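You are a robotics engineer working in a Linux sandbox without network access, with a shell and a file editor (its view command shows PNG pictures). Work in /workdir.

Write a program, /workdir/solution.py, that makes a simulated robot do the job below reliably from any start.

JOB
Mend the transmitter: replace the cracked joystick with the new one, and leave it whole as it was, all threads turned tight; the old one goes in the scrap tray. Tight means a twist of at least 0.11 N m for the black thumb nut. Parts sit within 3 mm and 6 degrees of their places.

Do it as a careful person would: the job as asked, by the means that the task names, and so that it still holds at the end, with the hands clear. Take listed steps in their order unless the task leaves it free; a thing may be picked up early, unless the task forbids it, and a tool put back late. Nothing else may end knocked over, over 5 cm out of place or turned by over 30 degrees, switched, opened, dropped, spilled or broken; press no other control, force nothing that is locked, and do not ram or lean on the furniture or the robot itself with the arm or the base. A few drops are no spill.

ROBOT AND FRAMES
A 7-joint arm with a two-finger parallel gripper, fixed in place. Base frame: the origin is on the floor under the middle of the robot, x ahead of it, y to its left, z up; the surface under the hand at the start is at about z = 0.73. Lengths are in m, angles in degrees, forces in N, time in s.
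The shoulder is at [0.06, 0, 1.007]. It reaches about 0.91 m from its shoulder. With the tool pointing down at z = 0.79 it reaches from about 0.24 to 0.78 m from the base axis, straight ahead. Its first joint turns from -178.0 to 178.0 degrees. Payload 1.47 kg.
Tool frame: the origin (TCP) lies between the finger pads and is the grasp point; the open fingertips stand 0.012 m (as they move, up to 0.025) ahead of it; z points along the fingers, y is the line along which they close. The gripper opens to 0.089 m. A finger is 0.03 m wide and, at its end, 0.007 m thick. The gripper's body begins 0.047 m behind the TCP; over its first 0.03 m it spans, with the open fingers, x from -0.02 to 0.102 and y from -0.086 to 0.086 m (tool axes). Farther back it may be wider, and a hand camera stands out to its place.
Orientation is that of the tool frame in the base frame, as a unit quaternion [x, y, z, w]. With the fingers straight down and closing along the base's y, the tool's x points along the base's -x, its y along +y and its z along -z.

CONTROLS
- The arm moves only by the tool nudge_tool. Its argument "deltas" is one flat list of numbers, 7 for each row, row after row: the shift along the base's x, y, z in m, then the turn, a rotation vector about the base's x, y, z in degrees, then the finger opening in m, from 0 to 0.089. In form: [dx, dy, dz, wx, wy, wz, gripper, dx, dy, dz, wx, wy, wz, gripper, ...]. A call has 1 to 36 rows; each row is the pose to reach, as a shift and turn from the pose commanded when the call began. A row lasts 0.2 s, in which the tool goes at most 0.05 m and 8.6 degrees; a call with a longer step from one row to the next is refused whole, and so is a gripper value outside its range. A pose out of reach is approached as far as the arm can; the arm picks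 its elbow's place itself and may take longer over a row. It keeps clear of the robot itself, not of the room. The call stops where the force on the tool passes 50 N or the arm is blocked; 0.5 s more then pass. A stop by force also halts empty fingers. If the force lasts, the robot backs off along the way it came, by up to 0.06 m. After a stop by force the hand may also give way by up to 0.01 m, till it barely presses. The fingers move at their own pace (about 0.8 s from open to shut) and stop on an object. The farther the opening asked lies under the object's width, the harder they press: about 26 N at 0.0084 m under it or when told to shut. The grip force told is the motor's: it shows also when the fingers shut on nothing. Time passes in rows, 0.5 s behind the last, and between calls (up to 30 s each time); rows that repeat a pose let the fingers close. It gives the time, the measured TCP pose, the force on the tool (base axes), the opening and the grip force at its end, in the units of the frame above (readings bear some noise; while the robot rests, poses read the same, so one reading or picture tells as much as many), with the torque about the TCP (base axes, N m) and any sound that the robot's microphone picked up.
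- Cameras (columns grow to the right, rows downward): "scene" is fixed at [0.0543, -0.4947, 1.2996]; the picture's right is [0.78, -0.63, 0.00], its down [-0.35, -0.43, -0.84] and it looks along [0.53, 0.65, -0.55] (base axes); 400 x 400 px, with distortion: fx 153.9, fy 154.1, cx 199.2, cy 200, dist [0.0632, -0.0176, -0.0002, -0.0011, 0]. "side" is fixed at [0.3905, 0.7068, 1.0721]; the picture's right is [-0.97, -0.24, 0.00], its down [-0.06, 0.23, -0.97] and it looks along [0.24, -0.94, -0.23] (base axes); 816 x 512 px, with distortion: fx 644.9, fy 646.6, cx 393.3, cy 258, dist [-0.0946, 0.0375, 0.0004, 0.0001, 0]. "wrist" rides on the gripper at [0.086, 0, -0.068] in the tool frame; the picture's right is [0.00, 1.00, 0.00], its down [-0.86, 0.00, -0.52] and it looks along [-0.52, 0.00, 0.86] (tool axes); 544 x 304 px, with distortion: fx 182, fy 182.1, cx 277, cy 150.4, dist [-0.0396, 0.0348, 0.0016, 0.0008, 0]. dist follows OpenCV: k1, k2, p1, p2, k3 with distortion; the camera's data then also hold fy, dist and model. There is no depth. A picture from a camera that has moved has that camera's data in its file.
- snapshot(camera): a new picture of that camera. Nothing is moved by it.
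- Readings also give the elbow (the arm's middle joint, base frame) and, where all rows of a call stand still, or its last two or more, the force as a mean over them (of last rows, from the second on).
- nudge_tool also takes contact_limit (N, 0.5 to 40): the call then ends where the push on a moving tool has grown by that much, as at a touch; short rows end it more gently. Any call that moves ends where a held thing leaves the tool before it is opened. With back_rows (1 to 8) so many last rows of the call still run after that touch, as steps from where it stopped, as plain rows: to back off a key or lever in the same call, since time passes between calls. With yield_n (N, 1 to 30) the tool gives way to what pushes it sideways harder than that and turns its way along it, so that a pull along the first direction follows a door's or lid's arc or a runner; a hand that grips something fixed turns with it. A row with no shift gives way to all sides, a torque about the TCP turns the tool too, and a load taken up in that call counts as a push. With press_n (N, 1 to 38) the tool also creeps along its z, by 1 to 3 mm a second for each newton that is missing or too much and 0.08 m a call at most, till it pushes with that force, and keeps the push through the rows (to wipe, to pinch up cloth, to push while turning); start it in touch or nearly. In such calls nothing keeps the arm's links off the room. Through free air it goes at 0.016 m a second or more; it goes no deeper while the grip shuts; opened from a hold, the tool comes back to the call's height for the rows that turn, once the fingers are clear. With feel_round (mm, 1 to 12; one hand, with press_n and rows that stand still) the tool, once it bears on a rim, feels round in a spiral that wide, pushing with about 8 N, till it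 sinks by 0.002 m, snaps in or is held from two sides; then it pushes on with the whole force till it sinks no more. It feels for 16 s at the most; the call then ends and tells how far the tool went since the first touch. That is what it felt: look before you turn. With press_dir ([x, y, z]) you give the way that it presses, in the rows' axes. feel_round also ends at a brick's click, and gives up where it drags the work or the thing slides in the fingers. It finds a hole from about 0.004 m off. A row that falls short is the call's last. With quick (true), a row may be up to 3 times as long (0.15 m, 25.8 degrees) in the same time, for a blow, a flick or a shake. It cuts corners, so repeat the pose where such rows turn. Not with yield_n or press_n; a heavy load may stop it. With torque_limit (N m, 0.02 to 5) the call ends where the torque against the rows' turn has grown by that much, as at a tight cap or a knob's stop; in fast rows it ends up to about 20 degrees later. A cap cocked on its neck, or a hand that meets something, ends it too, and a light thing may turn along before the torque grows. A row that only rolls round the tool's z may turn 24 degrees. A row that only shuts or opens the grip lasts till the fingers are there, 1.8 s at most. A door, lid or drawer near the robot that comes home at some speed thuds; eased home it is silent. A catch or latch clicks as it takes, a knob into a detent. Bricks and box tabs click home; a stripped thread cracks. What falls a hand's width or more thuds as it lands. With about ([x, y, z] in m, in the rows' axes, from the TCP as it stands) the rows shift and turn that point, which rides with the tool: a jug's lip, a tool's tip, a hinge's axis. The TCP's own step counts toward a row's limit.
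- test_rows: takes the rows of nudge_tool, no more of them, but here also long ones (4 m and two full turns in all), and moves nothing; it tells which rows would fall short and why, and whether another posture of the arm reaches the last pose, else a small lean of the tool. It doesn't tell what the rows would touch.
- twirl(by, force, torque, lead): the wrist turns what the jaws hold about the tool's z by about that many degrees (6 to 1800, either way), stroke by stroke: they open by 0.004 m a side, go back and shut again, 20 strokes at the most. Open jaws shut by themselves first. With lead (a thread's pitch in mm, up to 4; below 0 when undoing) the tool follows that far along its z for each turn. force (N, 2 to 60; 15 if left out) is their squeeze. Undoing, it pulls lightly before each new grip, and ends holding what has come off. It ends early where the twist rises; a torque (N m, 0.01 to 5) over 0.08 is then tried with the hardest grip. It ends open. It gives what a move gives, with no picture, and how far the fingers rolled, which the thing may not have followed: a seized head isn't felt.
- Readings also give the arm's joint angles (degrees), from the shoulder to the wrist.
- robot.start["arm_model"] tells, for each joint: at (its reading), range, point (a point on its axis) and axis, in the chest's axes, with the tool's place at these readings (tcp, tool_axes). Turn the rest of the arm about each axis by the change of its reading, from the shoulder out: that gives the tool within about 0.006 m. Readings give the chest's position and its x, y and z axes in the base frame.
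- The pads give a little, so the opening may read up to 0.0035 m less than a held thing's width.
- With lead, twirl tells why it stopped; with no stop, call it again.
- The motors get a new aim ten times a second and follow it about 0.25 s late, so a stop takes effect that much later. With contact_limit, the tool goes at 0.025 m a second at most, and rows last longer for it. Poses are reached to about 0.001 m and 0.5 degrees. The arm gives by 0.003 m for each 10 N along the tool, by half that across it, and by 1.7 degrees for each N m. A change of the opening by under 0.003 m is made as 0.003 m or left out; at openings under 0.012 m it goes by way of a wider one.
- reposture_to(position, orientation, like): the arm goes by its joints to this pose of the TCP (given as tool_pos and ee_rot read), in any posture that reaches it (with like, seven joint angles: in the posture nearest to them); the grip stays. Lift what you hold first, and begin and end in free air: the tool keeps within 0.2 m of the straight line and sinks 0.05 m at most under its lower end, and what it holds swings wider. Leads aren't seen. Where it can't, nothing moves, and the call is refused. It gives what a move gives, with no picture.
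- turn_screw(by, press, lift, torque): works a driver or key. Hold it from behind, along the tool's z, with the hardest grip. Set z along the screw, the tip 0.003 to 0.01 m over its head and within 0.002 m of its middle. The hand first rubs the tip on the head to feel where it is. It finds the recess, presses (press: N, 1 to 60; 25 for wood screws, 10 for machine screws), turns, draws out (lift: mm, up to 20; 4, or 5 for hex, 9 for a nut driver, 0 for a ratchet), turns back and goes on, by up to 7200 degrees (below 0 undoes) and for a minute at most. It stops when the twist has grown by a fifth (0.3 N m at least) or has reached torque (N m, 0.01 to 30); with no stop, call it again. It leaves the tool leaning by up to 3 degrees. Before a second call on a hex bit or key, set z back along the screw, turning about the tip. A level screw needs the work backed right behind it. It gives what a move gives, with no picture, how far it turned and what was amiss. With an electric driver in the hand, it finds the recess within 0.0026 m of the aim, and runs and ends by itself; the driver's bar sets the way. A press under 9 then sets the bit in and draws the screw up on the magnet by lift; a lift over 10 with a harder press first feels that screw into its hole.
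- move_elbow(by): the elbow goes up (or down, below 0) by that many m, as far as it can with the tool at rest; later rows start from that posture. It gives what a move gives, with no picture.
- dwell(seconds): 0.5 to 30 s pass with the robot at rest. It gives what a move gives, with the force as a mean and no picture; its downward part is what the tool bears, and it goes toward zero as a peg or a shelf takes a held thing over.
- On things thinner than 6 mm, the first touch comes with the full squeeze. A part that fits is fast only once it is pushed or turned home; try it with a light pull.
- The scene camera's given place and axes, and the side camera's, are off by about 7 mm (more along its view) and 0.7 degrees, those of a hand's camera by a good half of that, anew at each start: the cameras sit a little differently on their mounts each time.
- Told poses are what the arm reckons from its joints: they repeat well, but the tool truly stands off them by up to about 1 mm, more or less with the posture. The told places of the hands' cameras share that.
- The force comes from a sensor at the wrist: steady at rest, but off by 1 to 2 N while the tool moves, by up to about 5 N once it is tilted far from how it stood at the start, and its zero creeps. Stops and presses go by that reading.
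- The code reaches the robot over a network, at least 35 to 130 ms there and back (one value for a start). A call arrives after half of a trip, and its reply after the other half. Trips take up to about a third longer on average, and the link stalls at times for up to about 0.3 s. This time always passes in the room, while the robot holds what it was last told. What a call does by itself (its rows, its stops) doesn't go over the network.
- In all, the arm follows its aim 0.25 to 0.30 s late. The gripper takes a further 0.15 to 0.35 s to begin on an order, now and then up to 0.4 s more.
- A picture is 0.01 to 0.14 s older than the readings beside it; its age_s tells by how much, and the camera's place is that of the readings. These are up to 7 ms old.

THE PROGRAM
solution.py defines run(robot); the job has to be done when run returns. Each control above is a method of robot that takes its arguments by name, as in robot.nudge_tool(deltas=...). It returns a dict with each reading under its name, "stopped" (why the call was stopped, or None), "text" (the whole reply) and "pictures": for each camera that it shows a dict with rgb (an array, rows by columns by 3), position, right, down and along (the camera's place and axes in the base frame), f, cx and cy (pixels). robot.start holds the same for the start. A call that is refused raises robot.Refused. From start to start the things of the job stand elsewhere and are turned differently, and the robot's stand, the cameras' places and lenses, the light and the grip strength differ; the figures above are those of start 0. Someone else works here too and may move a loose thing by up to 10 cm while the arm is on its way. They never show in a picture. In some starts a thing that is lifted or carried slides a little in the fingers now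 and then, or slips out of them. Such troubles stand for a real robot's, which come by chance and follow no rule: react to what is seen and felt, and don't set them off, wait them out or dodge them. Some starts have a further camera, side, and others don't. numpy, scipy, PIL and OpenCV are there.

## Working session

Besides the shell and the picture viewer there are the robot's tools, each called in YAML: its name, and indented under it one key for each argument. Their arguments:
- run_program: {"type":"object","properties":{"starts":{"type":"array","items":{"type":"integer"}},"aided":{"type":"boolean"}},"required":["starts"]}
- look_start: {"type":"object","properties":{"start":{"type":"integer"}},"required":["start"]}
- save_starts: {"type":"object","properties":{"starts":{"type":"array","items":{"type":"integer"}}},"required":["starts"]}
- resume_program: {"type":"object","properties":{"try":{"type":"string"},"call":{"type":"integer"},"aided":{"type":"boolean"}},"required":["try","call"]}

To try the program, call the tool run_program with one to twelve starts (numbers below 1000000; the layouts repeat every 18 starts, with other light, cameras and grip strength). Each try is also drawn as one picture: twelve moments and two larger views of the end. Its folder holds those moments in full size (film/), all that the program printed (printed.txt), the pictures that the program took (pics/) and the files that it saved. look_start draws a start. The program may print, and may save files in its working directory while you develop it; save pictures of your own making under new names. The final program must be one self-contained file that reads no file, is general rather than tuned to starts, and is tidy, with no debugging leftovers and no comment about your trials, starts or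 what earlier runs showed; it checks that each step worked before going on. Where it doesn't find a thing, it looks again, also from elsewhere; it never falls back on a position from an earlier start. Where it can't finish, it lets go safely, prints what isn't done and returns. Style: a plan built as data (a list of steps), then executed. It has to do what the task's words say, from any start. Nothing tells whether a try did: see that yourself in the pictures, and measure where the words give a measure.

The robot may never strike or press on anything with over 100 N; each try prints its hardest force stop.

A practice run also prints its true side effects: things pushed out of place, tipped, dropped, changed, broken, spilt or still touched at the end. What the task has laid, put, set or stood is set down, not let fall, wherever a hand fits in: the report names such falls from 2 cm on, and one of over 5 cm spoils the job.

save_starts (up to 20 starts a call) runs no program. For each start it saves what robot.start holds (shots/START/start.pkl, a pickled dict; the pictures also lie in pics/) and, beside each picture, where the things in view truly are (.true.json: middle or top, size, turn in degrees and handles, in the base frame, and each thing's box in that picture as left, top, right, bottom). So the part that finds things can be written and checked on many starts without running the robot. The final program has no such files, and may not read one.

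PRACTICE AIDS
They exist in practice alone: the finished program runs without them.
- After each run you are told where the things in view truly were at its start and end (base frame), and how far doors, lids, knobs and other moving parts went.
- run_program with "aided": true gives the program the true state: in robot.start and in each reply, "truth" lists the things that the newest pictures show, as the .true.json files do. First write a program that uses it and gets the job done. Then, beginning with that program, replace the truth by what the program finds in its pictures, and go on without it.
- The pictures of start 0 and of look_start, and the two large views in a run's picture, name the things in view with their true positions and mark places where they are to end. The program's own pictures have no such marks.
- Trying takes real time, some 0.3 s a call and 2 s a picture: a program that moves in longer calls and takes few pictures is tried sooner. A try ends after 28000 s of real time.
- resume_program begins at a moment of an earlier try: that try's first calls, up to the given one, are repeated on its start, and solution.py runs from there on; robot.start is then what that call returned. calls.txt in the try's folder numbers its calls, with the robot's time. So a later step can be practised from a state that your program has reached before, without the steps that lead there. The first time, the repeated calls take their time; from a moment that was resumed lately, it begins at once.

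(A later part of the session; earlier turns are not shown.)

run_program:
  starts: [0,1,2,3,4,5,6,7,8,9,10,11]
  aided: true

```text
start 0: the program ran to its end; ended at 35 s after 26 calls; force stops 0; side effects: none; picture: runs/011_start0/film.png
truly, at the start (base frame, m): new joystick middle [0.68, 0.195, 0.758], turned 114.0 degrees; joystick middle [0.622, -0.048, 0.782], turned -90.0 degrees; orange face plate middle [0.622, -0.01, 0.785], turned -90.0 degrees; black thumb nut middle [0.622, 0.065, 0.789], turned -90.0 degrees; black thumb nut middle [0.622, -0.085, 0.789], turned -90.0 degrees; cracked joystick middle [0.622, 0.028, 0.782], turned -90.0 degrees; scrap tray inside top [0.585, -0.265, 0.733], turned -95.0 degrees; scrap tray middle [0.585, -0.265, 0.742], turned -95.0 degrees; grey transmitter middle [0.616, -0.01, 0.765], turned -90.0 degrees
truly, at the end (base frame, m): new joystick middle [0.68, 0.195, 0.758], turned 114.0 degrees; joystick middle [0.622, -0.048, 0.782], turned -90.0 degrees; orange face plate middle [0.622, -0.01, 0.785], turned -90.0 degrees; black thumb nut middle [0.622, 0.065, 0.789], turned -90.0 degrees; black thumb nut middle [0.622, -0.085, 0.789], turned -90.0 degrees; cracked joystick middle [0.622, 0.028, 0.782], turned -90.0 degrees; scrap tray inside top [0.585, -0.265, 0.733], turned -95.0 degrees; scrap tray middle [0.585, -0.265, 0.742], turned -95.0 degrees; grey transmitter middle [0.616, -0.01, 0.765], turned -90.0 degrees; transmitter leaflet middle [0.851, -0.013, 0.863], turned -90.0 degrees
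1 rp t 4.3 p [0.4282, -0.1565, 1.0499] yaw -23.1 F [-0.3, -0.5, -0.2] T [0.02, -0.04, 0.03] gap 0.0887 0.0 j [-62.3, -45.9, 32.7, 146.6, 38.2, 47.2, -28.6]  
2 mv t 7.3 p [0.4333, 0.1435, 1.0497] yaw 20.7 F [-0.3, -0.2, -0.1] T [0.01, -0.02, 0.0] gap 0.0887 0.0 j [4.4, -39.4, 14.5, 148.2, 17.0, 40.2, -12.7]  
3 mv t 9.4 p [0.5321, -0.0106, 0.8798] yaw 0.2 F [-0.6, -0.1, -0.4] T [-0.01, -0.1, 0.0] gap 0.0887 0.2 j [-13.6, -3.5, 12.9, 147.5, 5.6, 10.9, -6.0]  
4 mv t 12.4 p [0.6026, -0.0292, 0.8707] yaw 90.4 F [0.1, 0.2, 0.0] T [-0.05, 0.0, 0.0] gap 0.0887 0.0 j [-12.7, 20.1, 10.6, 107.7, -4.5, 52.6, -90.4]  
5 mv t 14.3 p [0.6209, -0.0101, 0.8445] yaw 134.8 F [-0.3, -0.5, -0.2] T [0.08, -0.04, 0.0] gap 0.0887 0.1 j [-16.5, 26.3, 17.5, 104.2, -9.9, 51.2, -129.3]  
6 mv t 17.3 p [0.6223, -0.0106, 0.8451] yaw 44.9 F [0.2, 0.1, -0.3] T [0.0, 0.02, 0.01] gap 0.0887 0.0 j [-3.4, 25.4, 2.7, 104.0, -1.7, 50.7, -44.8]  
7 mv t 19.2 p [0.5918, -0.0095, 0.8606] yaw -0.2 F [0.2, -0.4, -0.1] T [0.05, 0.03, 0.0] gap 0.0887 0.0 j [2.7, 18.6, -4.1, 111.4, 1.7, 49.9, -2.0]  
8 mv t 22.2 p [0.6024, 0.0095, 0.8702] yaw -89.8 F [-0.1, -0.3, 0.1] T [0.03, -0.02, -0.01] gap 0.0887 0.1 j [15.4, 20.2, -15.9, 108.2, 7.0, 52.3, 86.0]  
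9 mv t 24.1 p [0.6223, -0.0099, 0.8449] yaw -135.2 F [0.1, -0.2, 0.8] T [0.02, 0.01, 0.0] gap 0.0887 0.0 j [18.7, 27.1, -22.5, 103.8, 13.3, 51.7, 125.3]  
10 mv t 28.2 p [0.5717, -0.0094, 0.9002] yaw 0.5 F [0.0, 0.0, -0.5] T [-0.01, 0.01, 0.0] gap 0.0887 0.0 j [3.8, 11.8, -5.1, 113.9, 1.2, 54.1, -2.3]  
11 mv t 29.8 p [0.6136, 0.1735, 0.8791] yaw 17.2 F [-0.1, -0.1, 0.4] T [-0.02, 0.0, 0.0] gap 0.0887 0.0 j [14.0, 15.7, 3.4, 119.6, -1.4, 25.2, 1.1]  
12 mv t 31.0 p [0.6562, 0.1875, 0.8199] yaw 17.4 F [-0.5, -0.4, -0.1] T [0.04, -0.06, 0.01] gap 0.0887 0.0 j [15.2, 29.2, 2.3, 110.5, -3.5, 20.4, 2.7]  
13 mv t 32.2 p [0.6128, 0.1738, 0.881] yaw 17.2 F [-0.4, -0.1, 0.0] T [0.0, -0.06, -0.01] gap 0.0887 0.0 j [14.0, 15.2, 3.5, 120.4, -2.0, 24.2, 1.6]  
14 mv t 35.2 p [0.5223, -0.2337, 0.8791] yaw -26.7 F [-0.2, -0.4, -0.5] T [0.03, -0.05, 0.01] gap 0.0887 0.0 j [-9.7, 5.6, -17.0, 133.9, 4.7, 20.8, -3.7]

start 1: the program ran to its end; ended at 35 s after 26 calls; force stops 0; side effects: none; picture: runs/011_start1/film.png
truly, at the start (base frame, m): new joystick middle [0.596, -0.192, 0.758], turned 15.0 degrees; joystick middle [0.441, -0.509, 0.782], turned -135.0 degrees; orange face plate middle [0.468, -0.482, 0.785], turned -135.0 degrees; black thumb nut middle [0.521, -0.429, 0.789], turned -135.0 degrees; black thumb nut middle [0.415, -0.535, 0.789], turned -135.0 degrees; cracked joystick middle [0.495, -0.455, 0.782], turned -135.0 degrees; scrap tray inside top [0.293, -0.672, 0.733], turned -122.0 degrees
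truly, at the end (base frame, m): new joystick middle [0.596, -0.192, 0.758], turned 15.0 degrees; joystick middle [0.441, -0.509, 0.782], turned -135.0 degrees; orange face plate middle [0.468, -0.482, 0.785], turned -135.0 degrees; black thumb nut middle [0.521, -0.429, 0.789], turned -135.0 degrees; black thumb nut middle [0.415, -0.535, 0.789], turned -135.0 degrees; cracked joystick middle [0.495, -0.455, 0.782], turned -135.0 degrees; scrap tray inside top [0.293, -0.672, 0.733], turned -122.0 degrees; scrap tray middle [0.293, -0.672, 0.742], turned -122.0 degrees; grey transmitter middle [0.464, -0.478, 0.765], turned -135.0 degrees; transmitter leaflet middle [0.708, -0.596, 0.863], turned -143.0 degrees
1 rp t 2.7 p [0.1854, -0.3797, 1.0497] yaw -71.6 F [0.6, 0.0, 0.1] T [0.0, 0.07, -0.04] gap 0.0888 0.1 j [-34.7, -44.9, -30.9, 146.8, -36.4, 46.3, 27.3]  
2 mv t 5.5 p [0.4143, -0.1857, 1.0503] yaw -27.9 F [0.7, -0.1, -0.5] T [0.0, 0.06, -0.01] gap 0.0888 0.1 j [-1.2, -41.5, -22.8, 147.6, -26.3, 42.5, 20.0]  
3 mv t 7.9 p [0.404, -0.4192, 0.88] yaw -45.0 F [0.8, 0.0, -0.2] T [-0.01, 0.1, -0.03] gap 0.0888 0.0 j [2.7, 14.4, -52.2, 130.3, 38.8, 19.3, -35.6]  
4 mv t 11.0 p [0.4396, -0.4822, 0.87] yaw 45.1 F [0.1, 0.0, 0.2] T [0.02, 0.02, -0.01] gap 0.0888 0.0 j [-26.3, 37.9, -33.8, 86.6, 22.5, 62.7, -110.2]  
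5 mv t 12.9 p [0.4677, -0.4824, 0.8454] yaw 89.8 F [0.5, 0.0, 0.0] T [0.0, 0.07, 0.01] gap 0.0888 0.0 j [-31.8, 41.0, -24.7, 82.6, 18.5, 60.4, -150.1]  
6 mv t 16.0 p [0.4683, -0.4808, 0.8444] yaw -0.2 F [0.3, -0.4, 0.0] T [0.06, 0.05, 0.0] gap 0.0888 0.0 j [-21.4, 45.3, -39.9, 82.3, 30.7, 63.3, -66.5]  
7 mv t 17.9 p [0.4467, -0.4617, 0.86] yaw -44.9 F [-0.1, 0.0, -0.1] T [0.01, 0.0, 0.0] gap 0.0888 0.0 j [-12.6, 42.8, -50.1, 89.9, 35.7, 64.5, -26.3]  
8 mv t 21.1 p [0.468, -0.4532, 0.8701] yaw -135.0 F [-0.1, 0.0, 0.0] T [0.01, -0.01, 0.0] gap 0.0888 0.1 j [-4.5, 52.1, -64.2, 85.6, 47.8, 73.0, 60.7]  
9 mv t 23.0 p [0.4676, -0.4822, 0.8446] yaw -179.8 F [-0.1, -0.3, -0.1] T [0.04, -0.01, 0.0] gap 0.0888 0.0 j [-8.8, 60.6, -67.0, 79.3, 55.9, 76.1, 102.1]  
10 mv t 27.1 p [0.4335, -0.4464, 0.9006] yaw -44.8 F [0.2, -0.1, 0.1] T [0.01, 0.03, -0.01] gap 0.0888 0.1 j [-8.1, 36.4, -53.8, 93.7, 31.6, 66.3, -24.8]  
11 mv t 29.3 p [0.5295, -0.1683, 0.8802] yaw -19.9 F [0.2, 0.3, -0.2] T [-0.04, 0.01, -0.02] gap 0.0888 0.0 j [45.6, 5.0, -64.6, 137.4, 11.5, 20.9, -8.3]  
12 mv t 30.4 p [0.5728, -0.1838, 0.82] yaw -19.9 F [0.5, 0.2, -0.3] T [-0.04, 0.03, -0.02] gap 0.0888 0.1 j [23.4, 23.9, -41.0, 126.6, 42.7, 19.7, -31.2]  
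13 mv t 31.7 p [0.5294, -0.1683, 0.8792] yaw -19.8 F [0.6, -0.1, 0.5] T [0.04, 0.1, 0.0] gap 0.0888 0.0 j [47.4, 5.6, -66.3, 137.7, 12.4, 20.3, -8.9]  
14 mv t 34.9 p [0.2713, -0.6059, 0.8798] yaw -70.5 F [0.6, -0.2, 0.2] T [0.03, 0.08, -0.03] gap 0.0888 0.1 j [-26.6, 38.4, -52.3, 101.5, 47.2, 40.1, -29.9]

start 2: the program ran to its end; ended at 35 s after 26 calls; force stops 0; side effects: none; picture: runs/011_start2/film.png
truly, at the start (base frame, m): new joystick middle [0.765, -0.304, 0.758], turned -97.0 degrees; joystick middle [0.583, -0.439, 0.782], turned -135.0 degrees; orange face plate middle [0.609, -0.412, 0.785], turned -135.0 degrees; black thumb nut middle [0.662, -0.359, 0.789], turned -135.0 degrees; black thumb nut middle [0.556, -0.465, 0.789], turned -135.0 degrees; cracked joystick middle [0.636, -0.385, 0.782], turned -135.0 degrees; scrap tray inside top [0.353, -0.549, 0.733], turned -145.0 degrees; grey transmitter middle [0.605, -0.407, 0.765], turned -135.0 degrees; scrap tray middle [0.353, -0.549, 0.742], turned -145.0 degrees
truly, at the end (base frame, m): new joystick middle [0.765, -0.304, 0.758], turned -97.0 degrees; joystick middle [0.583, -0.439, 0.782], turned -135.0 degrees; orange face plate middle [0.609, -0.412, 0.785], turned -135.0 degrees; black thumb nut middle [0.662, -0.359, 0.789], turned -135.0 degrees; black thumb nut middle [0.556, -0.465, 0.789], turned -135.0 degrees; cracked joystick middle [0.636, -0.385, 0.782], turned -135.0 degrees; scrap tray inside top [0.353, -0.549, 0.733], turned -145.0 degrees; scrap tray middle [0.353, -0.549, 0.742], turned -145.0 degrees; grey transmitter middle [0.605, -0.407, 0.765], turned -135.0 degrees; transmitter leaflet middle [0.764, -0.565, 0.863],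 turned -137.0 degrees
1 rp t 3.0 p [0.2664, -0.3423, 1.0502] yaw -59.2 F [0.1, 0.2, 0.5] T [0.0, 0.04, -0.01] gap 0.0887 0.1 j [-17.2, -47.1, -34.2, 146.4, -40.7, 48.5, 30.7]  
2 mv t 5.4 p [0.4469, -0.1021, 1.0501] yaw -14.3 F [0.0, -0.1, 0.0] T [0.02, 0.0, 0.01] gap 0.0887 0.2 j [12.4, -41.6, -23.4, 147.5, -27.0, 42.7, 20.1]  
3 mv t 8.4 p [0.5458, -0.3484, 0.88] yaw -45.4 F [-0.1, 0.2, 0.1] T [-0.02, -0.01, 0.0] gap 0.0887 0.1 j [1.9, 21.6, -37.2, 119.3, 20.2, 19.8, -2.8]  
4 mv t 11.6 p [0.5805, -0.4125, 0.8702] yaw 45.0 F [0.0, 0.1, 0.0] T [-0.01, 0.0, 0.01] gap 0.0887 0.0 j [-28.9, 45.8, -15.2, 67.6, 11.5, 68.4, -89.1]  
5 mv t 14.3 p [0.6089, -0.412, 0.8444] yaw 90.2 F [0.0, 0.0, 0.0] T [0.0, 0.01, 0.0] gap 0.0887 0.1 j [-33.7, 52.0, -5.8, 60.0, 5.1, 68.0, -129.2]  
6 mv t 17.4 p [0.6088, -0.412, 0.8452] yaw -0.2 F [0.0, 0.1, 0.0] T [-0.01, 0.01, 0.01] gap 0.0887 0.0 j [-24.9, 53.9, -22.2, 59.4, 18.8, 69.7, -44.9]  
7 mv t 19.2 p [0.5876, -0.3917, 0.8595] yaw -44.9 F [0.0, 0.0, 0.1] T [0.0, -0.01, 0.01] gap 0.0887 0.1 j [-17.3, 47.1, -30.2, 71.7, 23.6, 67.3, -3.5]  
8 mv t 22.3 p [0.6087, -0.3832, 0.87] yaw -134.9 F [-0.2, 0.1, 0.0] T [-0.01, -0.03, 0.0] gap 0.0887 0.0 j [-10.4, 54.1, -44.2, 64.3, 35.9, 74.5, 83.8]  
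9 mv t 24.1 p [0.6097, -0.4121, 0.8457] yaw 179.8 F [-0.1, 0.1, 0.0] T [-0.01, -0.01, 0.0] gap 0.0887 0.0 j [-14.0, 61.4, -47.6, 56.7, 41.9, 76.7, 126.7]  
10 mv t 28.1 p [0.5738, -0.376, 0.8998] yaw -44.9 F [0.3, -0.1, 0.2] T [0.01, 0.03, 0.01] gap 0.0887 0.1 j [-13.9, 40.5, -32.9, 76.7, 22.4, 69.1, -3.5]  
11 mv t 29.7 p [0.7007, -0.277, 0.8804] yaw -23.0 F [0.1, 0.1, 0.2] T [-0.01, 0.02, -0.01] gap 0.0887 0.0 j [-3.8, 38.7, -24.9, 87.3, 23.5, 38.2, -14.1]  
12 mv t 30.8 p [0.7422, -0.2934, 0.8218] yaw -23.6 F [0.4, -0.2, 1.0] T [0.03, 0.07, 0.0] gap 0.0887 0.0 j [-8.8, 52.9, -21.6, 72.1, 25.3, 39.3, -12.9]  
13 mv t 31.9 p [0.7002, -0.2763, 0.877] yaw -23.1 F [0.2, 0.0, 0.4] T [0.02, 0.04, -0.01] gap 0.0887 0.0 j [-3.1, 39.1, -25.7, 87.6, 25.2, 38.0, -15.2]  
14 mv t 34.7 p [0.3203, -0.4874, 0.8803] yaw -61.8 F [0.4, 0.1, 0.3] T [0.0, 0.05, -0.02] gap 0.0887 0.0 j [-14.7, 16.3, -47.3, 125.3, 25.5, 25.3, -18.3]

start 3: the program ran to its end; ended at 36 s after 26 calls; force stops 0; side effects: none; picture: runs/011_start3/film.png
truly, at the start (base frame, m): new joystick middle [0.711, -0.179, 0.758], turned -110.0 degrees; joystick middle [0.547, -0.403, 0.782], turned -135.0 degrees; orange face plate middle [0.574, -0.376, 0.785], turned -135.0 degrees; black thumb nut middle [0.627, -0.323, 0.789], turned -135.0 degrees; black thumb nut middle [0.521, -0.429, 0.789], turned -135.0 degrees; cracked joystick middle [0.601, -0.349, 0.782], turned -135.0 degrees; scrap tray inside top [0.353, -0.447, 0.733], turned -159.0 degrees; grey transmitter middle [0.57, -0.372, 0.765], turned -135.0 degrees; scrap tray middle [0.353, -0.447, 0.742], turned -159.0 degrees
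truly, at the end (base frame, m): new joystick middle [0.711, -0.179, 0.758], turned -110.0 degrees; joystick middle [0.547, -0.403, 0.782], turned -135.0 degrees; orange face plate middle [0.574, -0.376, 0.785], turned -135.0 degrees; black thumb nut middle [0.627, -0.323, 0.789], turned -135.0 degrees; black thumb nut middle [0.521, -0.429, 0.789], turned -135.0 degrees; cracked joystick middle [0.601, -0.349, 0.782], turned -135.0 degrees; scrap tray inside top [0.353, -0.447, 0.733], turned -159.0 degrees; scrap tray middle [0.353, -0.447, 0.742], turned -159.0 degrees; grey transmitter middle [0.57, -0.372, 0.765], turned -135.0 degrees
1 rp t 2.9 p [0.2713, -0.3396, 1.0494] yaw -58.2 F [-0.1, -0.3, 0.1] T [0.03, -0.03, 0.03] gap 0.089 0.0 j [-16.7, -46.6, -34.0, 146.2, -40.3, 48.6, 30.3]  
2 mv t 5.6 p [0.4473, -0.0979, 1.0505] yaw -14.2 F [0.1, 0.0, 0.0] T [-0.01, 0.0, -0.01] gap 0.089 0.0 j [12.6, -41.8, -23.1, 147.6, -26.6, 42.6, 20.0]  
3 mv t 8.0 p [0.5105, -0.3132, 0.8799] yaw -44.9 F [-0.1, 0.2, -0.1] T [-0.04, -0.02, 0.0] gap 0.089 0.1 j [6.3, 12.3, -39.8, 130.9, 7.9, 15.5, 6.4]  
4 mv t 11.2 p [0.5455, -0.3761, 0.8703] yaw 45.0 F [-0.2, 0.0, 0.0] T [-0.02, -0.04, -0.01] gap 0.089 0.0 j [-25.8, 34.1, -15.6, 87.1, 10.3, 60.3, -88.9]  
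5 mv t 13.1 p [0.5742, -0.3751, 0.8449] yaw 90.2 F [-0.4, 0.1, 0.3] T [-0.01, -0.06, -0.01] gap 0.089 0.1 j [-30.3, 40.0, -8.0, 80.7, 5.9, 60.1, -129.6]  
6 mv t 16.1 p [0.5741, -0.3768, 0.8451] yaw -0.2 F [-0.3, -0.1, -0.2] T [0.0, -0.04, -0.01] gap 0.089 0.1 j [-19.5, 41.8, -23.2, 80.9, 17.5, 60.7, -45.7]  
7 mv t 18.1 p [0.5522, -0.355, 0.8607] yaw -45.4 F [-0.2, 0.2, 0.2] T [-0.03, -0.02, 0.0] gap 0.089 0.1 j [-9.6, 37.1, -34.0, 89.5, 22.9, 60.6, -4.2]  
8 mv t 21.2 p [0.5749, -0.3477, 0.8693] yaw -134.7 F [-0.2, -0.3, -0.2] T [0.03, -0.04, -0.01] gap 0.089 0.1 j [0.4, 45.3, -49.0, 83.4, 35.4, 67.6, 80.9]  
9 mv t 23.1 p [0.5737, -0.3758, 0.845] yaw 179.9 F [0.0, 0.0, 0.0] T [0.0, 0.0, 0.0] gap 0.089 0.0 j [-1.5, 52.7, -53.1, 78.9, 42.8, 69.5, 121.7]  
10 mv t 27.2 p [0.5386, -0.3402, 0.9007] yaw -44.7 F [0.1, 0.1, 0.1] T [-0.03, 0.0, 0.0] gap 0.089 0.0 j [-5.9, 30.7, -36.8, 92.9, 20.1, 63.2, -3.3]  
11 mv t 29.7 p [0.6427, -0.1615, 0.879] yaw -15.7 F [-0.2, 0.0, -0.1] T [-0.01, -0.03, -0.01] gap 0.089 0.1 j [9.2, 21.8, -25.9, 113.3, 18.6, 28.2, -12.7]  
12 mv t 30.8 p [0.6884, -0.173, 0.8209] yaw -15.2 F [0.6, -0.2, 0.7] T [0.03, 0.06, -0.01] gap 0.089 0.1 j [3.2, 35.3, -20.1, 102.8, 24.3, 25.0, -16.6]  
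13 mv t 32.7 p [0.6431, -0.1587, 0.8792] yaw -15.6 F [-0.1, 0.0, 0.0] T [-0.01, -0.01, 0.0] gap 0.089 0.1 j [9.3, 21.7, -25.6, 113.4, 18.0, 28.0, -12.0]  
14 mv t 35.5 p [0.3131, -0.3888, 0.8799] yaw -56.6 F [-0.1, -0.3, 0.2] T [0.03, 0.0, 0.01] gap 0.089 0.1 j [-1.6, -6.9, -56.8, 144.6, -13.5, 19.7, 9.3]

start 4: the program ran to its end; ended at 35 s after 26 calls; force stops 0; side effects: none; picture: runs/011_start4/film.png
truly, at the start (base frame, m): new joystick middle [0.636, 0.402, 0.758], turned -155.0 degrees; joystick middle [0.622, 0.052, 0.782], turned -90.0 degrees; orange face plate middle [0.622, 0.09, 0.785], turned -90.0 degrees; black thumb nut middle [0.622, 0.165, 0.789], turned -90.0 degrees; black thumb nut middle [0.622, 0.015, 0.789], turned -90.0 degrees; cracked joystick middle [0.622, 0.128, 0.782], turned -90.0 degrees; scrap tray inside top [0.499, -0.105, 0.733], turned -108.0 degrees; scrap tray middle [0.499, -0.105, 0.742], turned -108.0 degrees; grey transmitter middle [0.616, 0.09, 0.765], turned -90.0 degrees
truly, at the end (base frame, m): new joystick middle [0.636, 0.402, 0.758], turned -155.0 degrees; joystick middle [0.622, 0.052, 0.782], turned -90.0 degrees; orange face plate middle [0.622, 0.09, 0.785], turned -90.0 degrees; black thumb nut middle [0.622, 0.165, 0.789], turned -90.0 degrees; black thumb nut middle [0.622, 0.015, 0.789], turned -90.0 degrees; cracked joystick middle [0.622, 0.128, 0.782], turned -90.0 degrees; scrap tray inside top [0.499, -0.105, 0.733], turned -108.0 degrees; scrap tray middle [0.499, -0.105, 0.742], turned -108.0 degrees; grey transmitter middle [0.616, 0.09, 0.765], turned -90.0 degrees
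1 rp t 3.4 p [0.4502, -0.0893, 1.0499] yaw -13.0 F [0.3, 0.3, 0.4] T [-0.04, 0.07, -0.02] gap 0.0888 0.0 j [30.6, -47.7, -35.4, 146.0, -42.0, 49.5, 31.6]  
2 mv t 5.7 p [0.4018, 0.2072, 1.0504] yaw 31.2 F [0.4, 0.7, 1.0] T [-0.11, 0.11, -0.04] gap 0.0888 0.1 j [60.4, -42.2, -24.9, 147.3, -29.0, 43.6, 22.0]  
3 mv t 7.8 p [0.5326, 0.0884, 0.8794] yaw -0.0 F [0.0, 0.7, 0.5] T [-0.09, 0.03, -0.03] gap 0.0888 0.0 j [50.0, -2.1, -40.5, 144.4, -22.5, 13.5, 30.0]  
4 mv t 10.8 p [0.6019, 0.071, 0.87] yaw 90.2 F [0.2, 0.2, -0.3] T [-0.01, 0.04, 0.0] gap 0.0888 0.1 j [37.4, 24.1, -33.8, 106.4, 16.7, 54.4, -94.0]  
5 mv t 12.9 p [0.6219, 0.0902, 0.8444] yaw 134.8 F [0.3, 0.1, 0.0] T [-0.01, 0.04, 0.0] gap 0.0888 0.0 j [30.7, 28.6, -24.7, 102.4, 14.5, 51.9, -135.2]  
6 mv t 16.0 p [0.6217, 0.0903, 0.8453] yaw 45.1 F [0.2, 0.0, 0.1] T [-0.01, 0.04, 0.0] gap 0.0888 0.1 j [43.7, 33.2, -41.0, 101.4, 26.4, 55.2, -53.2]  
7 mv t 17.9 p [0.5917, 0.0895, 0.8602] yaw -0.1 F [-0.1, -0.1, 0.2] T [0.01, -0.02, 0.01] gap 0.0888 0.0 j [55.4, 30.9, -52.4, 107.6, 29.2, 56.5, -10.0]  
8 mv t 21.0 p [0.6027, 0.1104, 0.8706] yaw -90.2 F [0.1, 0.0, 0.1] T [0.02, 0.01, 0.02] gap 0.0888 0.0 j [65.4, 42.5, -66.9, 102.5, 42.8, 65.1, 74.3]  
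9 mv t 22.9 p [0.6222, 0.0893, 0.8447] yaw -134.8 F [0.0, -0.1, 0.3] T [0.02, -0.01, 0.0] gap 0.0888 0.1 j [61.6, 51.7, -69.1, 98.7, 52.0, 68.3, 112.5]  
10 mv t 27.0 p [0.5713, 0.0909, 0.9002] yaw 0.1 F [0.3, -0.1, 0.2] T [0.03, 0.03, 0.01] gap 0.0888 0.0 j [62.1, 23.3, -57.9, 110.8, 23.0, 58.6, -6.2]  
11 mv t 29.0 p [0.5799, 0.361, 0.8796] yaw 34.9 F [0.5, 0.3, 0.6] T [-0.07, 0.09, 0.02] gap 0.0888 0.1 j [70.0, 30.5, -39.3, 105.3, 32.9, 33.6, -21.7]  
12 mv t 30.1 p [0.615, 0.3883, 0.8206] yaw 35.0 F [0.9, -0.1, 0.7] T [0.0, 0.13, 0.03] gap 0.0888 0.1 j [61.9, 43.0, -32.0, 94.1, 37.9, 32.0, -23.7]  
13 mv t 31.4 p [0.578, 0.3611, 0.8797] yaw 34.8 F [0.8, 0.1, 0.3] T [-0.02, 0.13, 0.03] gap 0.0888 0.0 j [70.5, 30.6, -39.7, 105.3, 33.1, 34.0, -21.8]  
14 mv t 34.6 p [0.4307, -0.0881, 0.8799] yaw -13.6 F [0.2, 0.4, 0.1] T [-0.06, 0.04, -0.01] gap 0.0888 0.1 j [40.6, -35.4, -59.5, 156.5, -56.6, 34.0, 40.4]

start 5: the program ran to its end; ended at 34 s after 26 calls; force stops 0; side effects: none; picture: runs/011_start5/film.png
truly, at the start (base frame, m): new joystick middle [0.515, 0.096, 0.758], turned 169.0 degrees; joystick middle [0.622, -0.098, 0.782], turned -90.0 degrees; orange face plate middle [0.622, -0.06, 0.785], turned -90.0 degrees; black thumb nut middle [0.622, 0.015, 0.789], turned -90.0 degrees; black thumb nut middle [0.622, -0.135, 0.789], turned -90.0 degrees; cracked joystick middle [0.622, -0.022, 0.782], turned -90.0 degrees; scrap tray inside top [0.56, -0.37, 0.733], turned -119.0 degrees; scrap tray middle [0.56, -0.37, 0.742], turned -119.0 degrees
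truly, at the end (base frame, m): new joystick middle [0.515, 0.096, 0.758], turned 169.0 degrees; joystick middle [0.622, -0.098, 0.782], turned -90.0 degrees; orange face plate middle [0.622, -0.06, 0.785], turned -90.0 degrees; black thumb nut middle [0.622, 0.015, 0.789], turned -90.0 degrees; black thumb nut middle [0.622, -0.135, 0.789], turned -90.0 degrees; cracked joystick middle [0.622, -0.022, 0.782], turned -90.0 degrees; scrap tray inside top [0.56, -0.37, 0.733], turned -119.0 degrees; scrap tray middle [0.56, -0.37, 0.742], turned -119.0 degrees; grey transmitter middle [0.616, -0.06, 0.765], turned -90.0 degrees; transmitter leaflet middle [0.871, -0.175, 0.863], turned -77.0 degrees
1 rp t 2.6 p [0.4133, -0.1879, 1.0498] yaw -28.0 F [0.0, 0.5, 0.3] T [-0.05, 0.02, -0.03] gap 0.0887 0.1 j [13.0, -46.4, -33.7, 146.1, -39.7, 48.4, 29.7]  
2 mv t 5.0 p [0.4441, 0.1096, 1.05] yaw 15.7 F [-0.3, 0.4, -0.3] T [-0.04, -0.05, -0.01] gap 0.0887 0.0 j [42.4, -41.8, -22.9, 147.9, -26.6, 42.2, 20.1]  
3 mv t 7.1 p [0.5318, -0.0615, 0.8807] yaw -0.2 F [-0.1, 0.6, 0.1] T [-0.08, 0.0, -0.02] gap 0.0887 0.2 j [53.4, -6.2, -62.7, 146.4, -5.4, 11.9, -5.2]  
4 mv t 10.2 p [0.6024, -0.0793, 0.8694] yaw 90.2 F [0.0, -0.1, -0.2] T [0.02, 0.01, 0.0] gap 0.0887 0.0 j [121.4, -35.8, -120.1, 104.8, -35.8, 60.6, -74.9]  
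5 mv t 12.0 p [0.6218, -0.0599, 0.8449] yaw 135.2 F [-0.5, -0.1, -0.2] T [0.02, -0.06, 0.02] gap 0.0887 0.1 j [123.5, -45.8, -116.5, 100.5, -45.6, 63.8, -112.9]  
6 mv t 15.1 p [0.6223, -0.0598, 0.8457] yaw 44.7 F [0.3, -0.1, -0.1] T [0.02, 0.05, 0.0] gap 0.0887 0.0 j [132.4, -36.4, -130.5, 101.7, -32.4, 57.2, -30.0]  
7 mv t 16.9 p [0.5917, -0.0599, 0.8593] yaw -0.1 F [0.1, -0.2, -0.1] T [0.03, 0.01, 0.0] gap 0.0887 0.1 j [133.4, -26.1, -135.2, 109.8, -23.1, 53.2, 9.4]  
8 mv t 20.0 p [0.6027, -0.0403, 0.8704] yaw -89.8 F [-0.4, 0.2, 0.3] T [-0.02, -0.05, 0.01] gap 0.0887 0.1 j [143.2, -24.1, -143.6, 107.3, -17.2, 54.1, 97.3]  
9 mv t 21.8 p [0.6217, -0.0594, 0.8446] yaw -135.0 F [0.1, 0.2, 0.0] T [-0.02, 0.02, 0.01] gap 0.0887 0.0 j [144.5, -30.1, -146.1, 102.9, -20.3, 53.0, 142.1]  
10 mv t 26.1 p [0.5718, -0.0601, 0.9001] yaw 0.1 F [-0.1, -0.2, 0.0] T [0.03, 0.0, 0.0] gap 0.0887 0.1 j [114.6, -26.9, -114.0, 111.7, -28.6, 59.9, 13.3]  
11 mv t 27.6 p [0.446, 0.0811, 0.8803] yaw 11.9 F [-0.1, 0.2, 0.0] T [-0.03, -0.02, 0.0] gap 0.0887 0.1 j [58.1, -25.5, -51.3, 155.6, -42.8, 26.4, 30.7]  
12 mv t 29.5 p [0.491, 0.0903, 0.8197] yaw 11.8 F [-0.2, 0.4, -0.1] T [-0.06, -0.02, -0.03] gap 0.0887 0.1 j [72.7, 4.3, -57.3, 151.0, 20.9, 6.9, -16.2]  
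13 mv t 31.0 p [0.4465, 0.0819, 0.8805] yaw 11.9 F [0.5, 0.2, -0.3] T [-0.03, 0.06, 0.0] gap 0.0887 0.1 j [55.1, -23.9, -47.9, 155.8, -40.2, 25.3, 29.2]  
14 mv t 33.8 p [0.5042, -0.3285, 0.8792] yaw -36.2 F [0.0, 0.5, 0.0] T [-0.05, -0.01, -0.01] gap 0.0887 0.0 j [86.2, -21.4, -121.7, 123.9, -35.9, 28.8, 25.0]

start 6: the program ran to its end; ended at 36 s after 26 calls; force stops 0; side effects: none; picture: runs/011_start6/film.png
truly, at the start (base frame, m): new joystick middle [0.675, -0.3, 0.758], turned -116.0 degrees; joystick middle [0.441, -0.509, 0.782], turned -135.0 degrees; orange face plate middle [0.468, -0.482, 0.785], turned -135.0 degrees; black thumb nut middle [0.521, -0.429, 0.789], turned -135.0 degrees; black thumb nut middle [0.415, -0.535, 0.789], turned -135.0 degrees; cracked joystick middle [0.495, -0.455, 0.782], turned -135.0 degrees; scrap tray inside top [0.333, -0.644, 0.733], turned -123.0 degrees
truly, at the end (base frame, m): new joystick middle [0.675, -0.3, 0.758], turned -116.0 degrees; joystick middle [0.441, -0.509, 0.782], turned -135.0 degrees; orange face plate middle [0.468, -0.482, 0.785], turned -135.0 degrees; black thumb nut middle [0.521, -0.429, 0.789], turned -135.0 degrees; black thumb nut middle [0.415, -0.535, 0.789], turned -135.0 degrees; cracked joystick middle [0.495, -0.455, 0.782], turned -135.0 degrees; scrap tray inside top [0.333, -0.644, 0.733], turned -123.0 degrees; scrap tray middle [0.333, -0.644, 0.742], turned -123.0 degrees; grey transmitter middle [0.464, -0.478, 0.765], turned -135.0 degrees; transmitter leaflet middle [0.664, -0.638, 0.863], turned -121.0 degrees
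1 rp t 2.0 p [0.186, -0.3796, 1.0495] yaw -71.4 F [0.2, -0.3, 0.0] T [0.03, 0.03, -0.01] gap 0.0888 0.1 j [-34.4, -45.0, -31.1, 146.8, -36.7, 46.4, 27.5]  
2 mv t 5.0 p [0.4133, -0.1863, 1.0507] yaw -28.2 F [-0.1, -0.4, -0.1] T [0.03, -0.05, 0.02] gap 0.0888 0.0 j [-1.4, -41.4, -22.7, 147.3, -25.8, 43.0, 19.8]  
3 mv t 7.5 p [0.4048, -0.4196, 0.8804] yaw -44.9 F [0.3, -0.7, -0.2] T [0.07, 0.02, 0.0] gap 0.0888 0.1 j [4.5, 15.0, -54.0, 130.2, 41.0, 19.5, -37.4]  
4 mv t 10.8 p [0.4398, -0.4811, 0.8697] yaw 44.9 F [0.0, -0.5, 0.1] T [0.07, -0.01, -0.01] gap 0.0888 0.0 j [-26.3, 37.6, -33.7, 86.9, 22.6, 62.5, -109.9]  
5 mv t 12.7 p [0.4677, -0.4819, 0.8445] yaw 90.3 F [-0.3, -0.4, 0.2] T [0.06, -0.04, 0.0] gap 0.0888 0.0 j [-32.0, 40.9, -24.3, 82.8, 18.3, 60.3, -150.4]  
6 mv t 15.9 p [0.4677, -0.4823, 0.8449] yaw -0.3 F [0.0, -0.4, -0.2] T [0.05, 0.01, 0.0] gap 0.0888 0.2 j [-20.7, 45.9, -41.3, 82.2, 32.1, 63.7, -67.0]  
7 mv t 18.1 p [0.4464, -0.4605, 0.8598] yaw -45.0 F [0.2, -0.4, -0.1] T [0.05, 0.05, 0.0] gap 0.0888 0.0 j [-12.5, 42.8, -50.0, 89.8, 35.1, 64.6, -25.7]  
8 mv t 21.3 p [0.4686, -0.4538, 0.8705] yaw -135.1 F [0.3, 0.1, 0.1] T [-0.01, 0.05, 0.0] gap 0.0888 0.0 j [-4.7, 51.8, -63.7, 85.6, 47.8, 72.7, 60.7]  
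9 mv t 23.3 p [0.4681, -0.4818, 0.8446] yaw 179.9 F [0.5, -0.2, 0.2] T [0.03, 0.08, 0.0] gap 0.0888 0.1 j [-8.9, 60.1, -66.2, 79.3, 54.7, 75.6, 103.1]  
10 mv t 27.4 p [0.4324, -0.447, 0.9002] yaw -44.6 F [0.6, 0.0, -0.4] T [0.0, 0.1, 0.01] gap 0.0888 0.1 j [-8.3, 36.7, -54.0, 93.4, 31.9, 66.8, -25.4]  
11 mv t 29.6 p [0.6121, -0.2692, 0.8805] yaw -25.9 F [-0.1, -0.7, 0.0] T [0.08, -0.02, 0.02] gap 0.0888 0.1 j [18.3, 30.5, -48.5, 109.5, 39.2, 34.0, -26.0]  
12 mv t 30.7 p [0.6516, -0.2894, 0.8194] yaw -26.2 F [-0.1, -1.0, 0.1] T [0.11, -0.01, 0.03] gap 0.0888 0.1 j [7.5, 42.9, -39.2, 98.2, 46.0, 33.3, -29.0]  
13 mv t 31.9 p [0.6128, -0.2682, 0.88] yaw -25.9 F [-0.2, 0.0, -0.5] T [0.0, -0.05, 0.0] gap 0.0888 0.0 j [18.3, 30.6, -48.4, 109.6, 39.5, 33.7, -26.2]  
14 mv t 35.6 p [0.3061, -0.5798, 0.8801] yaw -66.8 F [0.0, -0.4, 0.0] T [0.06, 0.01, 0.0] gap 0.0888 0.1 j [-19.4, 37.8, -55.3, 104.4, 48.7, 39.8, -31.1]

start 7: the program ran to its end; ended at 38 s after 26 calls; force stops 0; side effects: none; picture: runs/011_start7/film.png
truly, at the start (base frame, m): new joystick middle [0.54, 0.266, 0.758], turned -17.0 degrees; joystick middle [0.622, 0.052, 0.782], turned -90.0 degrees; orange face plate middle [0.622, 0.09, 0.785], turned -90.0 degrees; black thumb nut middle [0.622, 0.165, 0.789], turned -90.0 degrees; black thumb nut middle [0.622, 0.015, 0.789], turned -90.0 degrees; cracked joystick middle [0.622, 0.128, 0.782], turned -90.0 degrees; scrap tray inside top [0.562, -0.142, 0.733], turned -87.0 degrees; grey transmitter middle [0.616, 0.09, 0.765], turned -90.0 degrees; scrap tray middle [0.562, -0.142, 0.742], turned -87.0 degrees
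truly, at the end (base frame, m): new joystick middle [0.54, 0.266, 0.758], turned -17.0 degrees; joystick middle [0.622, 0.052, 0.782], turned -90.0 degrees; orange face plate middle [0.622, 0.09, 0.785], turned -90.0 degrees; black thumb nut middle [0.622, 0.165, 0.789], turned -90.0 degrees; black thumb nut middle [0.622, 0.015, 0.789], turned -90.0 degrees; cracked joystick middle [0.622, 0.128, 0.782], turned -90.0 degrees; scrap tray inside top [0.562, -0.142, 0.733], turned -87.0 degrees; scrap tray middle [0.562, -0.142, 0.742], turned -87.0 degrees; grey transmitter middle [0.616, 0.09, 0.765], turned -90.0 degrees; transmitter leaflet middle [0.898, 0.083, 0.863], turned -94.0 degrees
1 rp t 4.0 p [0.4494, -0.0894, 1.0502] yaw -12.9 F [-0.2, 0.4, 0.9] T [-0.07, 0.03, -0.06] gap 0.0888 0.1 j [30.0, -47.6, -35.1, 146.1, -41.6, 49.4, 31.1]  
2 mv t 6.6 p [0.4025, 0.2069, 1.0501] yaw 30.9 F [-0.1, 0.4, 0.9] T [-0.12, 0.05, -0.05] gap 0.0888 0.0 j [60.0, -42.2, -24.6, 147.5, -29.1, 43.3, 22.2]  
3 mv t 8.9 p [0.5325, 0.089, 0.8792] yaw 0.1 F [-0.4, 0.6, 0.6] T [-0.1, -0.02, -0.05] gap 0.0888 0.0 j [50.2, -2.1, -40.6, 144.4, -21.7, 13.5, 29.2]  
4 mv t 12.1 p [0.6017, 0.0709, 0.8707] yaw 90.2 F [-0.3, -0.1, -0.3] T [0.01, -0.03, 0.0] gap 0.0888 0.1 j [37.3, 23.9, -33.5, 106.5, 15.9, 54.4, -93.6]  
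5 mv t 14.1 p [0.6227, 0.0902, 0.8453] yaw 135.0 F [0.0, 0.0, 0.1] T [0.0, -0.02, -0.01] gap 0.0888 0.2 j [29.6, 28.8, -23.7, 101.5, 14.2, 52.8, -135.1]  
6 mv t 17.4 p [0.6221, 0.0896, 0.8446] yaw 45.2 F [0.2, 0.1, -0.2] T [-0.02, 0.02, -0.01] gap 0.0888 0.0 j [43.4, 33.2, -40.5, 101.3, 25.7, 55.0, -52.8]  
7 mv t 19.4 p [0.5914, 0.0901, 0.8603] yaw -0.5 F [0.2, 0.2, 0.0] T [-0.03, 0.03, 0.0] gap 0.0888 0.0 j [55.2, 30.2, -51.9, 108.0, 28.5, 55.9, -9.2]  
8 mv t 22.6 p [0.6023, 0.1095, 0.8693] yaw -89.8 F [0.0, -0.3, 0.0] T [0.03, 0.0, 0.0] gap 0.0888 0.0 j [65.7, 43.1, -67.6, 102.7, 43.9, 65.3, 73.3]  
9 mv t 24.5 p [0.6217, 0.0905, 0.8453] yaw -135.1 F [-0.2, -0.1, -0.1] T [0.02, -0.03, 0.0] gap 0.0888 0.1 j [62.0, 51.9, -69.7, 98.9, 52.7, 68.5, 112.5]  
10 mv t 28.7 p [0.5717, 0.0897, 0.9001] yaw 0.2 F [0.0, -0.1, 0.0] T [0.01, -0.01, 0.0] gap 0.0888 0.0 j [62.9, 23.6, -59.0, 111.0, 23.7, 58.4, -6.9]  
11 mv t 31.2 p [0.4796, 0.2316, 0.8797] yaw 28.7 F [-0.3, 0.0, 0.4] T [-0.03, -0.02, -0.02] gap 0.0888 0.1 j [88.2, -2.4, -59.7, 141.7, -5.9, 19.8, 4.6]  
12 mv t 33.3 p [0.5175, 0.2541, 0.8202] yaw 29.3 F [-0.2, 0.3, 0.5] T [-0.08, -0.01, -0.03] gap 0.0888 0.0 j [72.1, 19.5, -39.8, 132.0, 39.0, 15.8, -29.3]  
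13 mv t 34.7 p [0.4783, 0.232, 0.8792] yaw 28.8 F [-0.2, -0.1, 0.6] T [-0.03, 0.02, -0.02] gap 0.0888 0.0 j [97.0, -3.7, -68.7, 142.0, -9.0, 19.4, 6.8]  
14 mv t 38.0 p [0.4956, -0.122, 0.8808] yaw -15.8 F [-0.6, 0.4, 0.4] T [-0.07, -0.07, -0.04] gap 0.0888 0.1 j [54.6, -17.8, -73.1, 144.8, -38.4, 24.9, 28.0]

start 8: the program ran to its end; ended at 35 s after 26 calls; force stops 0; side effects: none; picture: runs/011_start8/film.png
truly, at the start (base frame, m): new joystick middle [0.678, -0.358, 0.758], turned -99.0 degrees; joystick middle [0.512, -0.509, 0.782], turned -135.0 degrees; orange face plate middle [0.539, -0.482, 0.785], turned -135.0 degrees; black thumb nut middle [0.592, -0.429, 0.789], turned -135.0 degrees; black thumb nut middle [0.486, -0.535, 0.789], turned -135.0 degrees; cracked joystick middle [0.566, -0.455, 0.782], turned -135.0 degrees; scrap tray inside top [0.354, -0.612, 0.733], turned -115.0 degrees; grey transmitter middle [0.535, -0.478, 0.765], turned -135.0 degrees
truly, at the end (base frame, m): new joystick middle [0.678, -0.358, 0.758], turned -99.0 degrees; joystick middle [0.512, -0.509, 0.782], turned -135.0 degrees; orange face plate middle [0.539, -0.482, 0.785], turned -135.0 degrees; black thumb nut middle [0.592, -0.429, 0.789], turned -135.0 degrees; black thumb nut middle [0.486, -0.535, 0.789], turned -135.0 degrees; cracked joystick middle [0.566, -0.455, 0.782], turned -135.0 degrees; scrap tray inside top [0.354, -0.612, 0.733], turned -115.0 degrees; scrap tray middle [0.354, -0.612, 0.742], turned -115.0 degrees; grey transmitter middle [0.535, -0.478, 0.765], turned -135.0 degrees
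1 rp t 2.8 p [0.215, -0.3683, 1.0502] yaw -67.1 F [0.0, -0.1, -0.1] T [0.01, 0.0, 0.01] gap 0.0887 0.0 j [-31.8, -44.3, -29.7, 146.8, -34.7, 45.8, 26.1]  
2 mv t 5.0 p [0.4286, -0.157, 1.0498] yaw -23.2 F [-0.2, 0.2, -0.2] T [-0.02, -0.04, 0.01] gap 0.0887 0.1 j [-1.4, -40.2, -19.0, 147.8, -21.5, 41.1, 16.3]  
3 mv t 7.2 p [0.4747, -0.4201, 0.8799] yaw -44.8 F [0.2, -0.2, -0.2] T [0.01, -0.01, 0.01] gap 0.0887 0.1 j [-8.6, 20.0, -36.6, 120.8, 30.9, 20.0, -23.1]  
4 mv t 10.2 p [0.5107, -0.4814, 0.87] yaw 44.9 F [0.0, 0.3, 0.2] T [-0.04, 0.0, 0.02] gap 0.0887 0.0 j [-35.4, 44.6, -18.1, 70.3, 13.9, 67.2, -98.9]  
5 mv t 12.2 p [0.5387, -0.4821, 0.8446] yaw 90.0 F [0.0, -0.1, -0.1] T [0.0, 0.0, 0.0] gap 0.0887 0.1 j [-40.1, 50.5, -8.7, 62.8, 7.0, 67.4, -138.4]  
6 mv t 15.2 p [0.5393, -0.4814, 0.8456] yaw -0.1 F [0.1, -0.1, -0.1] T [0.01, 0.01, 0.01] gap 0.0887 0.0 j [-30.9, 52.2, -24.7, 63.1, 20.5, 68.5, -54.3]  
7 mv t 17.1 p [0.5177, -0.4607, 0.86] yaw -45.0 F [0.1, 0.0, -0.1] T [0.01, 0.04, 0.01] gap 0.0887 0.0 j [-22.3, 46.8, -35.1, 74.3, 27.2, 67.3, -14.3]  
8 mv t 20.2 p [0.5391, -0.454, 0.8698] yaw -135.1 F [-0.3, -0.1, 0.0] T [0.0, -0.03, 0.01] gap 0.0887 0.0 j [-15.0, 53.7, -49.0, 68.5, 39.3, 74.0, 73.1]  
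9 mv t 22.0 p [0.5391, -0.4826, 0.845] yaw -179.9 F [0.4, 0.2, 0.3] T [-0.03, 0.06, 0.01] gap 0.0887 0.1 j [-19.2, 61.3, -51.8, 60.4, 45.2, 76.5, 116.0]  
10 mv t 26.0 p [0.5031, -0.4457, 0.8993] yaw -44.9 F [-0.3, -0.3, 0.1] T [0.04, -0.02, 0.01] gap 0.0887 0.1 j [-19.0, 40.1, -37.5, 79.4, 24.9, 68.8, -14.1]  
11 mv t 27.6 p [0.6177, -0.3236, 0.881] yaw -30.0 F [0.1, -0.4, 0.4] T [0.06, 0.03, 0.02] gap 0.0887 0.0 j [-1.8, 30.2, -31.8, 102.7, 26.7, 33.2, -17.4]  
12 mv t 29.4 p [0.6573, -0.3455, 0.8206] yaw -30.0 F [-0.2, 0.0, -0.2] T [-0.01, -0.03, 0.01] gap 0.0887 0.0 j [-8.4, 43.4, -26.2, 90.9, 31.1, 31.7, -19.1]  
13 mv t 31.1 p [0.6167, -0.3233, 0.8786] yaw -30.2 F [0.0, 0.1, 0.0] T [-0.02, -0.01, 0.0] gap 0.0887 0.0 j [-1.4, 30.5, -32.4, 102.9, 28.5, 33.2, -18.8]  
14 mv t 34.5 p [0.3241, -0.5477, 0.8804] yaw -64.3 F [0.0, -0.2, 0.0] T [0.02, 0.01, 0.01] gap 0.0887 0.1 j [-22.8, 27.6, -44.6, 111.3, 34.5, 32.2, -23.2]

start 9: the program ran to its end; ended at 36 s after 26 calls; force stops 0; side effects: none; picture: runs/011_start9/film.png
truly, at the start (base frame, m): new joystick middle [0.513, -0.289, 0.758], turned 171.0 degrees; joystick middle [0.441, -0.509, 0.782], turned -135.0 degrees; orange face plate middle [0.468, -0.482, 0.785], turned -135.0 degrees; black thumb nut middle [0.521, -0.429, 0.789], turned -135.0 degrees; black thumb nut middle [0.415, -0.535, 0.789], turned -135.0 degrees; cracked joystick middle [0.495, -0.455, 0.782], turned -135.0 degrees; scrap tray inside top [0.25, -0.704, 0.733], turned -135.0 degrees; grey transmitter middle [0.464, -0.478, 0.765], turned -135.0 degrees
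truly, at the end (base frame, m): new joystick middle [0.513, -0.289, 0.758], turned 171.0 degrees; joystick middle [0.441, -0.509, 0.782], turned -135.0 degrees; orange face plate middle [0.468, -0.482, 0.785], turned -135.0 degrees; black thumb nut middle [0.521, -0.429, 0.789], turned -135.0 degrees; black thumb nut middle [0.415, -0.535, 0.789], turned -135.0 degrees; cracked joystick middle [0.495, -0.455, 0.782], turned -135.0 degrees; scrap tray inside top [0.25, -0.704, 0.733], turned -135.0 degrees; scrap tray middle [0.25, -0.704, 0.742], turned -135.0 degrees; grey transmitter middle [0.464, -0.478, 0.765], turned -135.0 degrees; transmitter leaflet middle [0.561, -0.712, 0.863], turned -140.0 degrees
1 rp t 3.1 p [0.185, -0.3803, 1.0504] yaw -71.6 F [-0.1, 0.2, 0.2] T [-0.01, 0.0, 0.01] gap 0.0889 0.0 j [-32.7, -45.9, -32.5, 146.6, -38.2, 47.1, 28.4]  
2 mv t 6.4 p [0.4137, -0.1868, 1.0495] yaw -27.9 F [-0.1, 0.1, 0.4] T [-0.02, 0.03, -0.01] gap 0.0889 0.1 j [0.1, -41.8, -24.0, 147.5, -27.7, 42.9, 20.9]  
3 mv t 9.6 p [0.4046, -0.4173, 0.8803] yaw -44.8 F [-0.2, 0.1, 0.0] T [-0.03, -0.02, 0.01] gap 0.0889 0.1 j [5.4, 14.9, -54.7, 130.5, 39.9, 19.5, -36.2]  
4 mv t 12.6 p [0.4396, -0.482, 0.8707] yaw 44.9 F [-0.1, 0.2, 0.1] T [-0.05, 0.01, 0.02] gap 0.0889 0.0 j [-25.1, 38.2, -35.4, 86.6, 23.5, 62.9, -110.5]  
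5 mv t 14.5 p [0.4687, -0.4819, 0.8441] yaw 90.2 F [0.3, -0.2, 0.3] T [0.04, 0.04, 0.0] gap 0.0889 0.0 j [-30.7, 41.3, -26.0, 82.7, 19.5, 60.4, -150.8]  
6 mv t 17.5 p [0.468, -0.4817, 0.8459] yaw -0.5 F [0.1, 0.3, -0.1] T [-0.04, 0.02, 0.0] gap 0.0889 0.1 j [-20.7, 45.8, -41.2, 82.1, 32.0, 63.8, -66.9]  
7 mv t 19.4 p [0.4462, -0.4619, 0.8597] yaw -44.9 F [0.0, 0.2, 0.2] T [-0.02, 0.02, 0.0] gap 0.0889 0.1 j [-11.7, 43.4, -51.4, 90.1, 36.7, 64.7, -26.8]  
8 mv t 22.5 p [0.4684, -0.4527, 0.8693] yaw -135.0 F [-0.3, 0.3, 0.1] T [-0.04, -0.02, 0.01] gap 0.0889 0.1 j [-4.1, 52.6, -64.8, 85.8, 48.8, 73.1, 60.1]  
9 mv t 24.3 p [0.4678, -0.4822, 0.8452] yaw 179.8 F [0.0, 0.3, 0.4] T [-0.03, 0.04, 0.0] gap 0.0889 0.1 j [-8.5, 60.7, -67.3, 79.5, 56.3, 76.2, 102.3]  
10 mv t 28.4 p [0.4329, -0.4462, 0.9004] yaw -44.7 F [0.1, 0.2, 0.1] T [-0.02, 0.02, 0.01] gap 0.0889 0.1 j [-7.3, 37.4, -55.5, 93.5, 33.3, 67.2, -26.1]  
11 mv t 30.1 p [0.4531, -0.2524, 0.8792] yaw -32.7 F [0.2, 0.5, -0.2] T [-0.08, 0.03, -0.03] gap 0.0889 0.1 j [73.7, 11.5, -104.1, 143.2, 27.0, 21.4, -19.7]  
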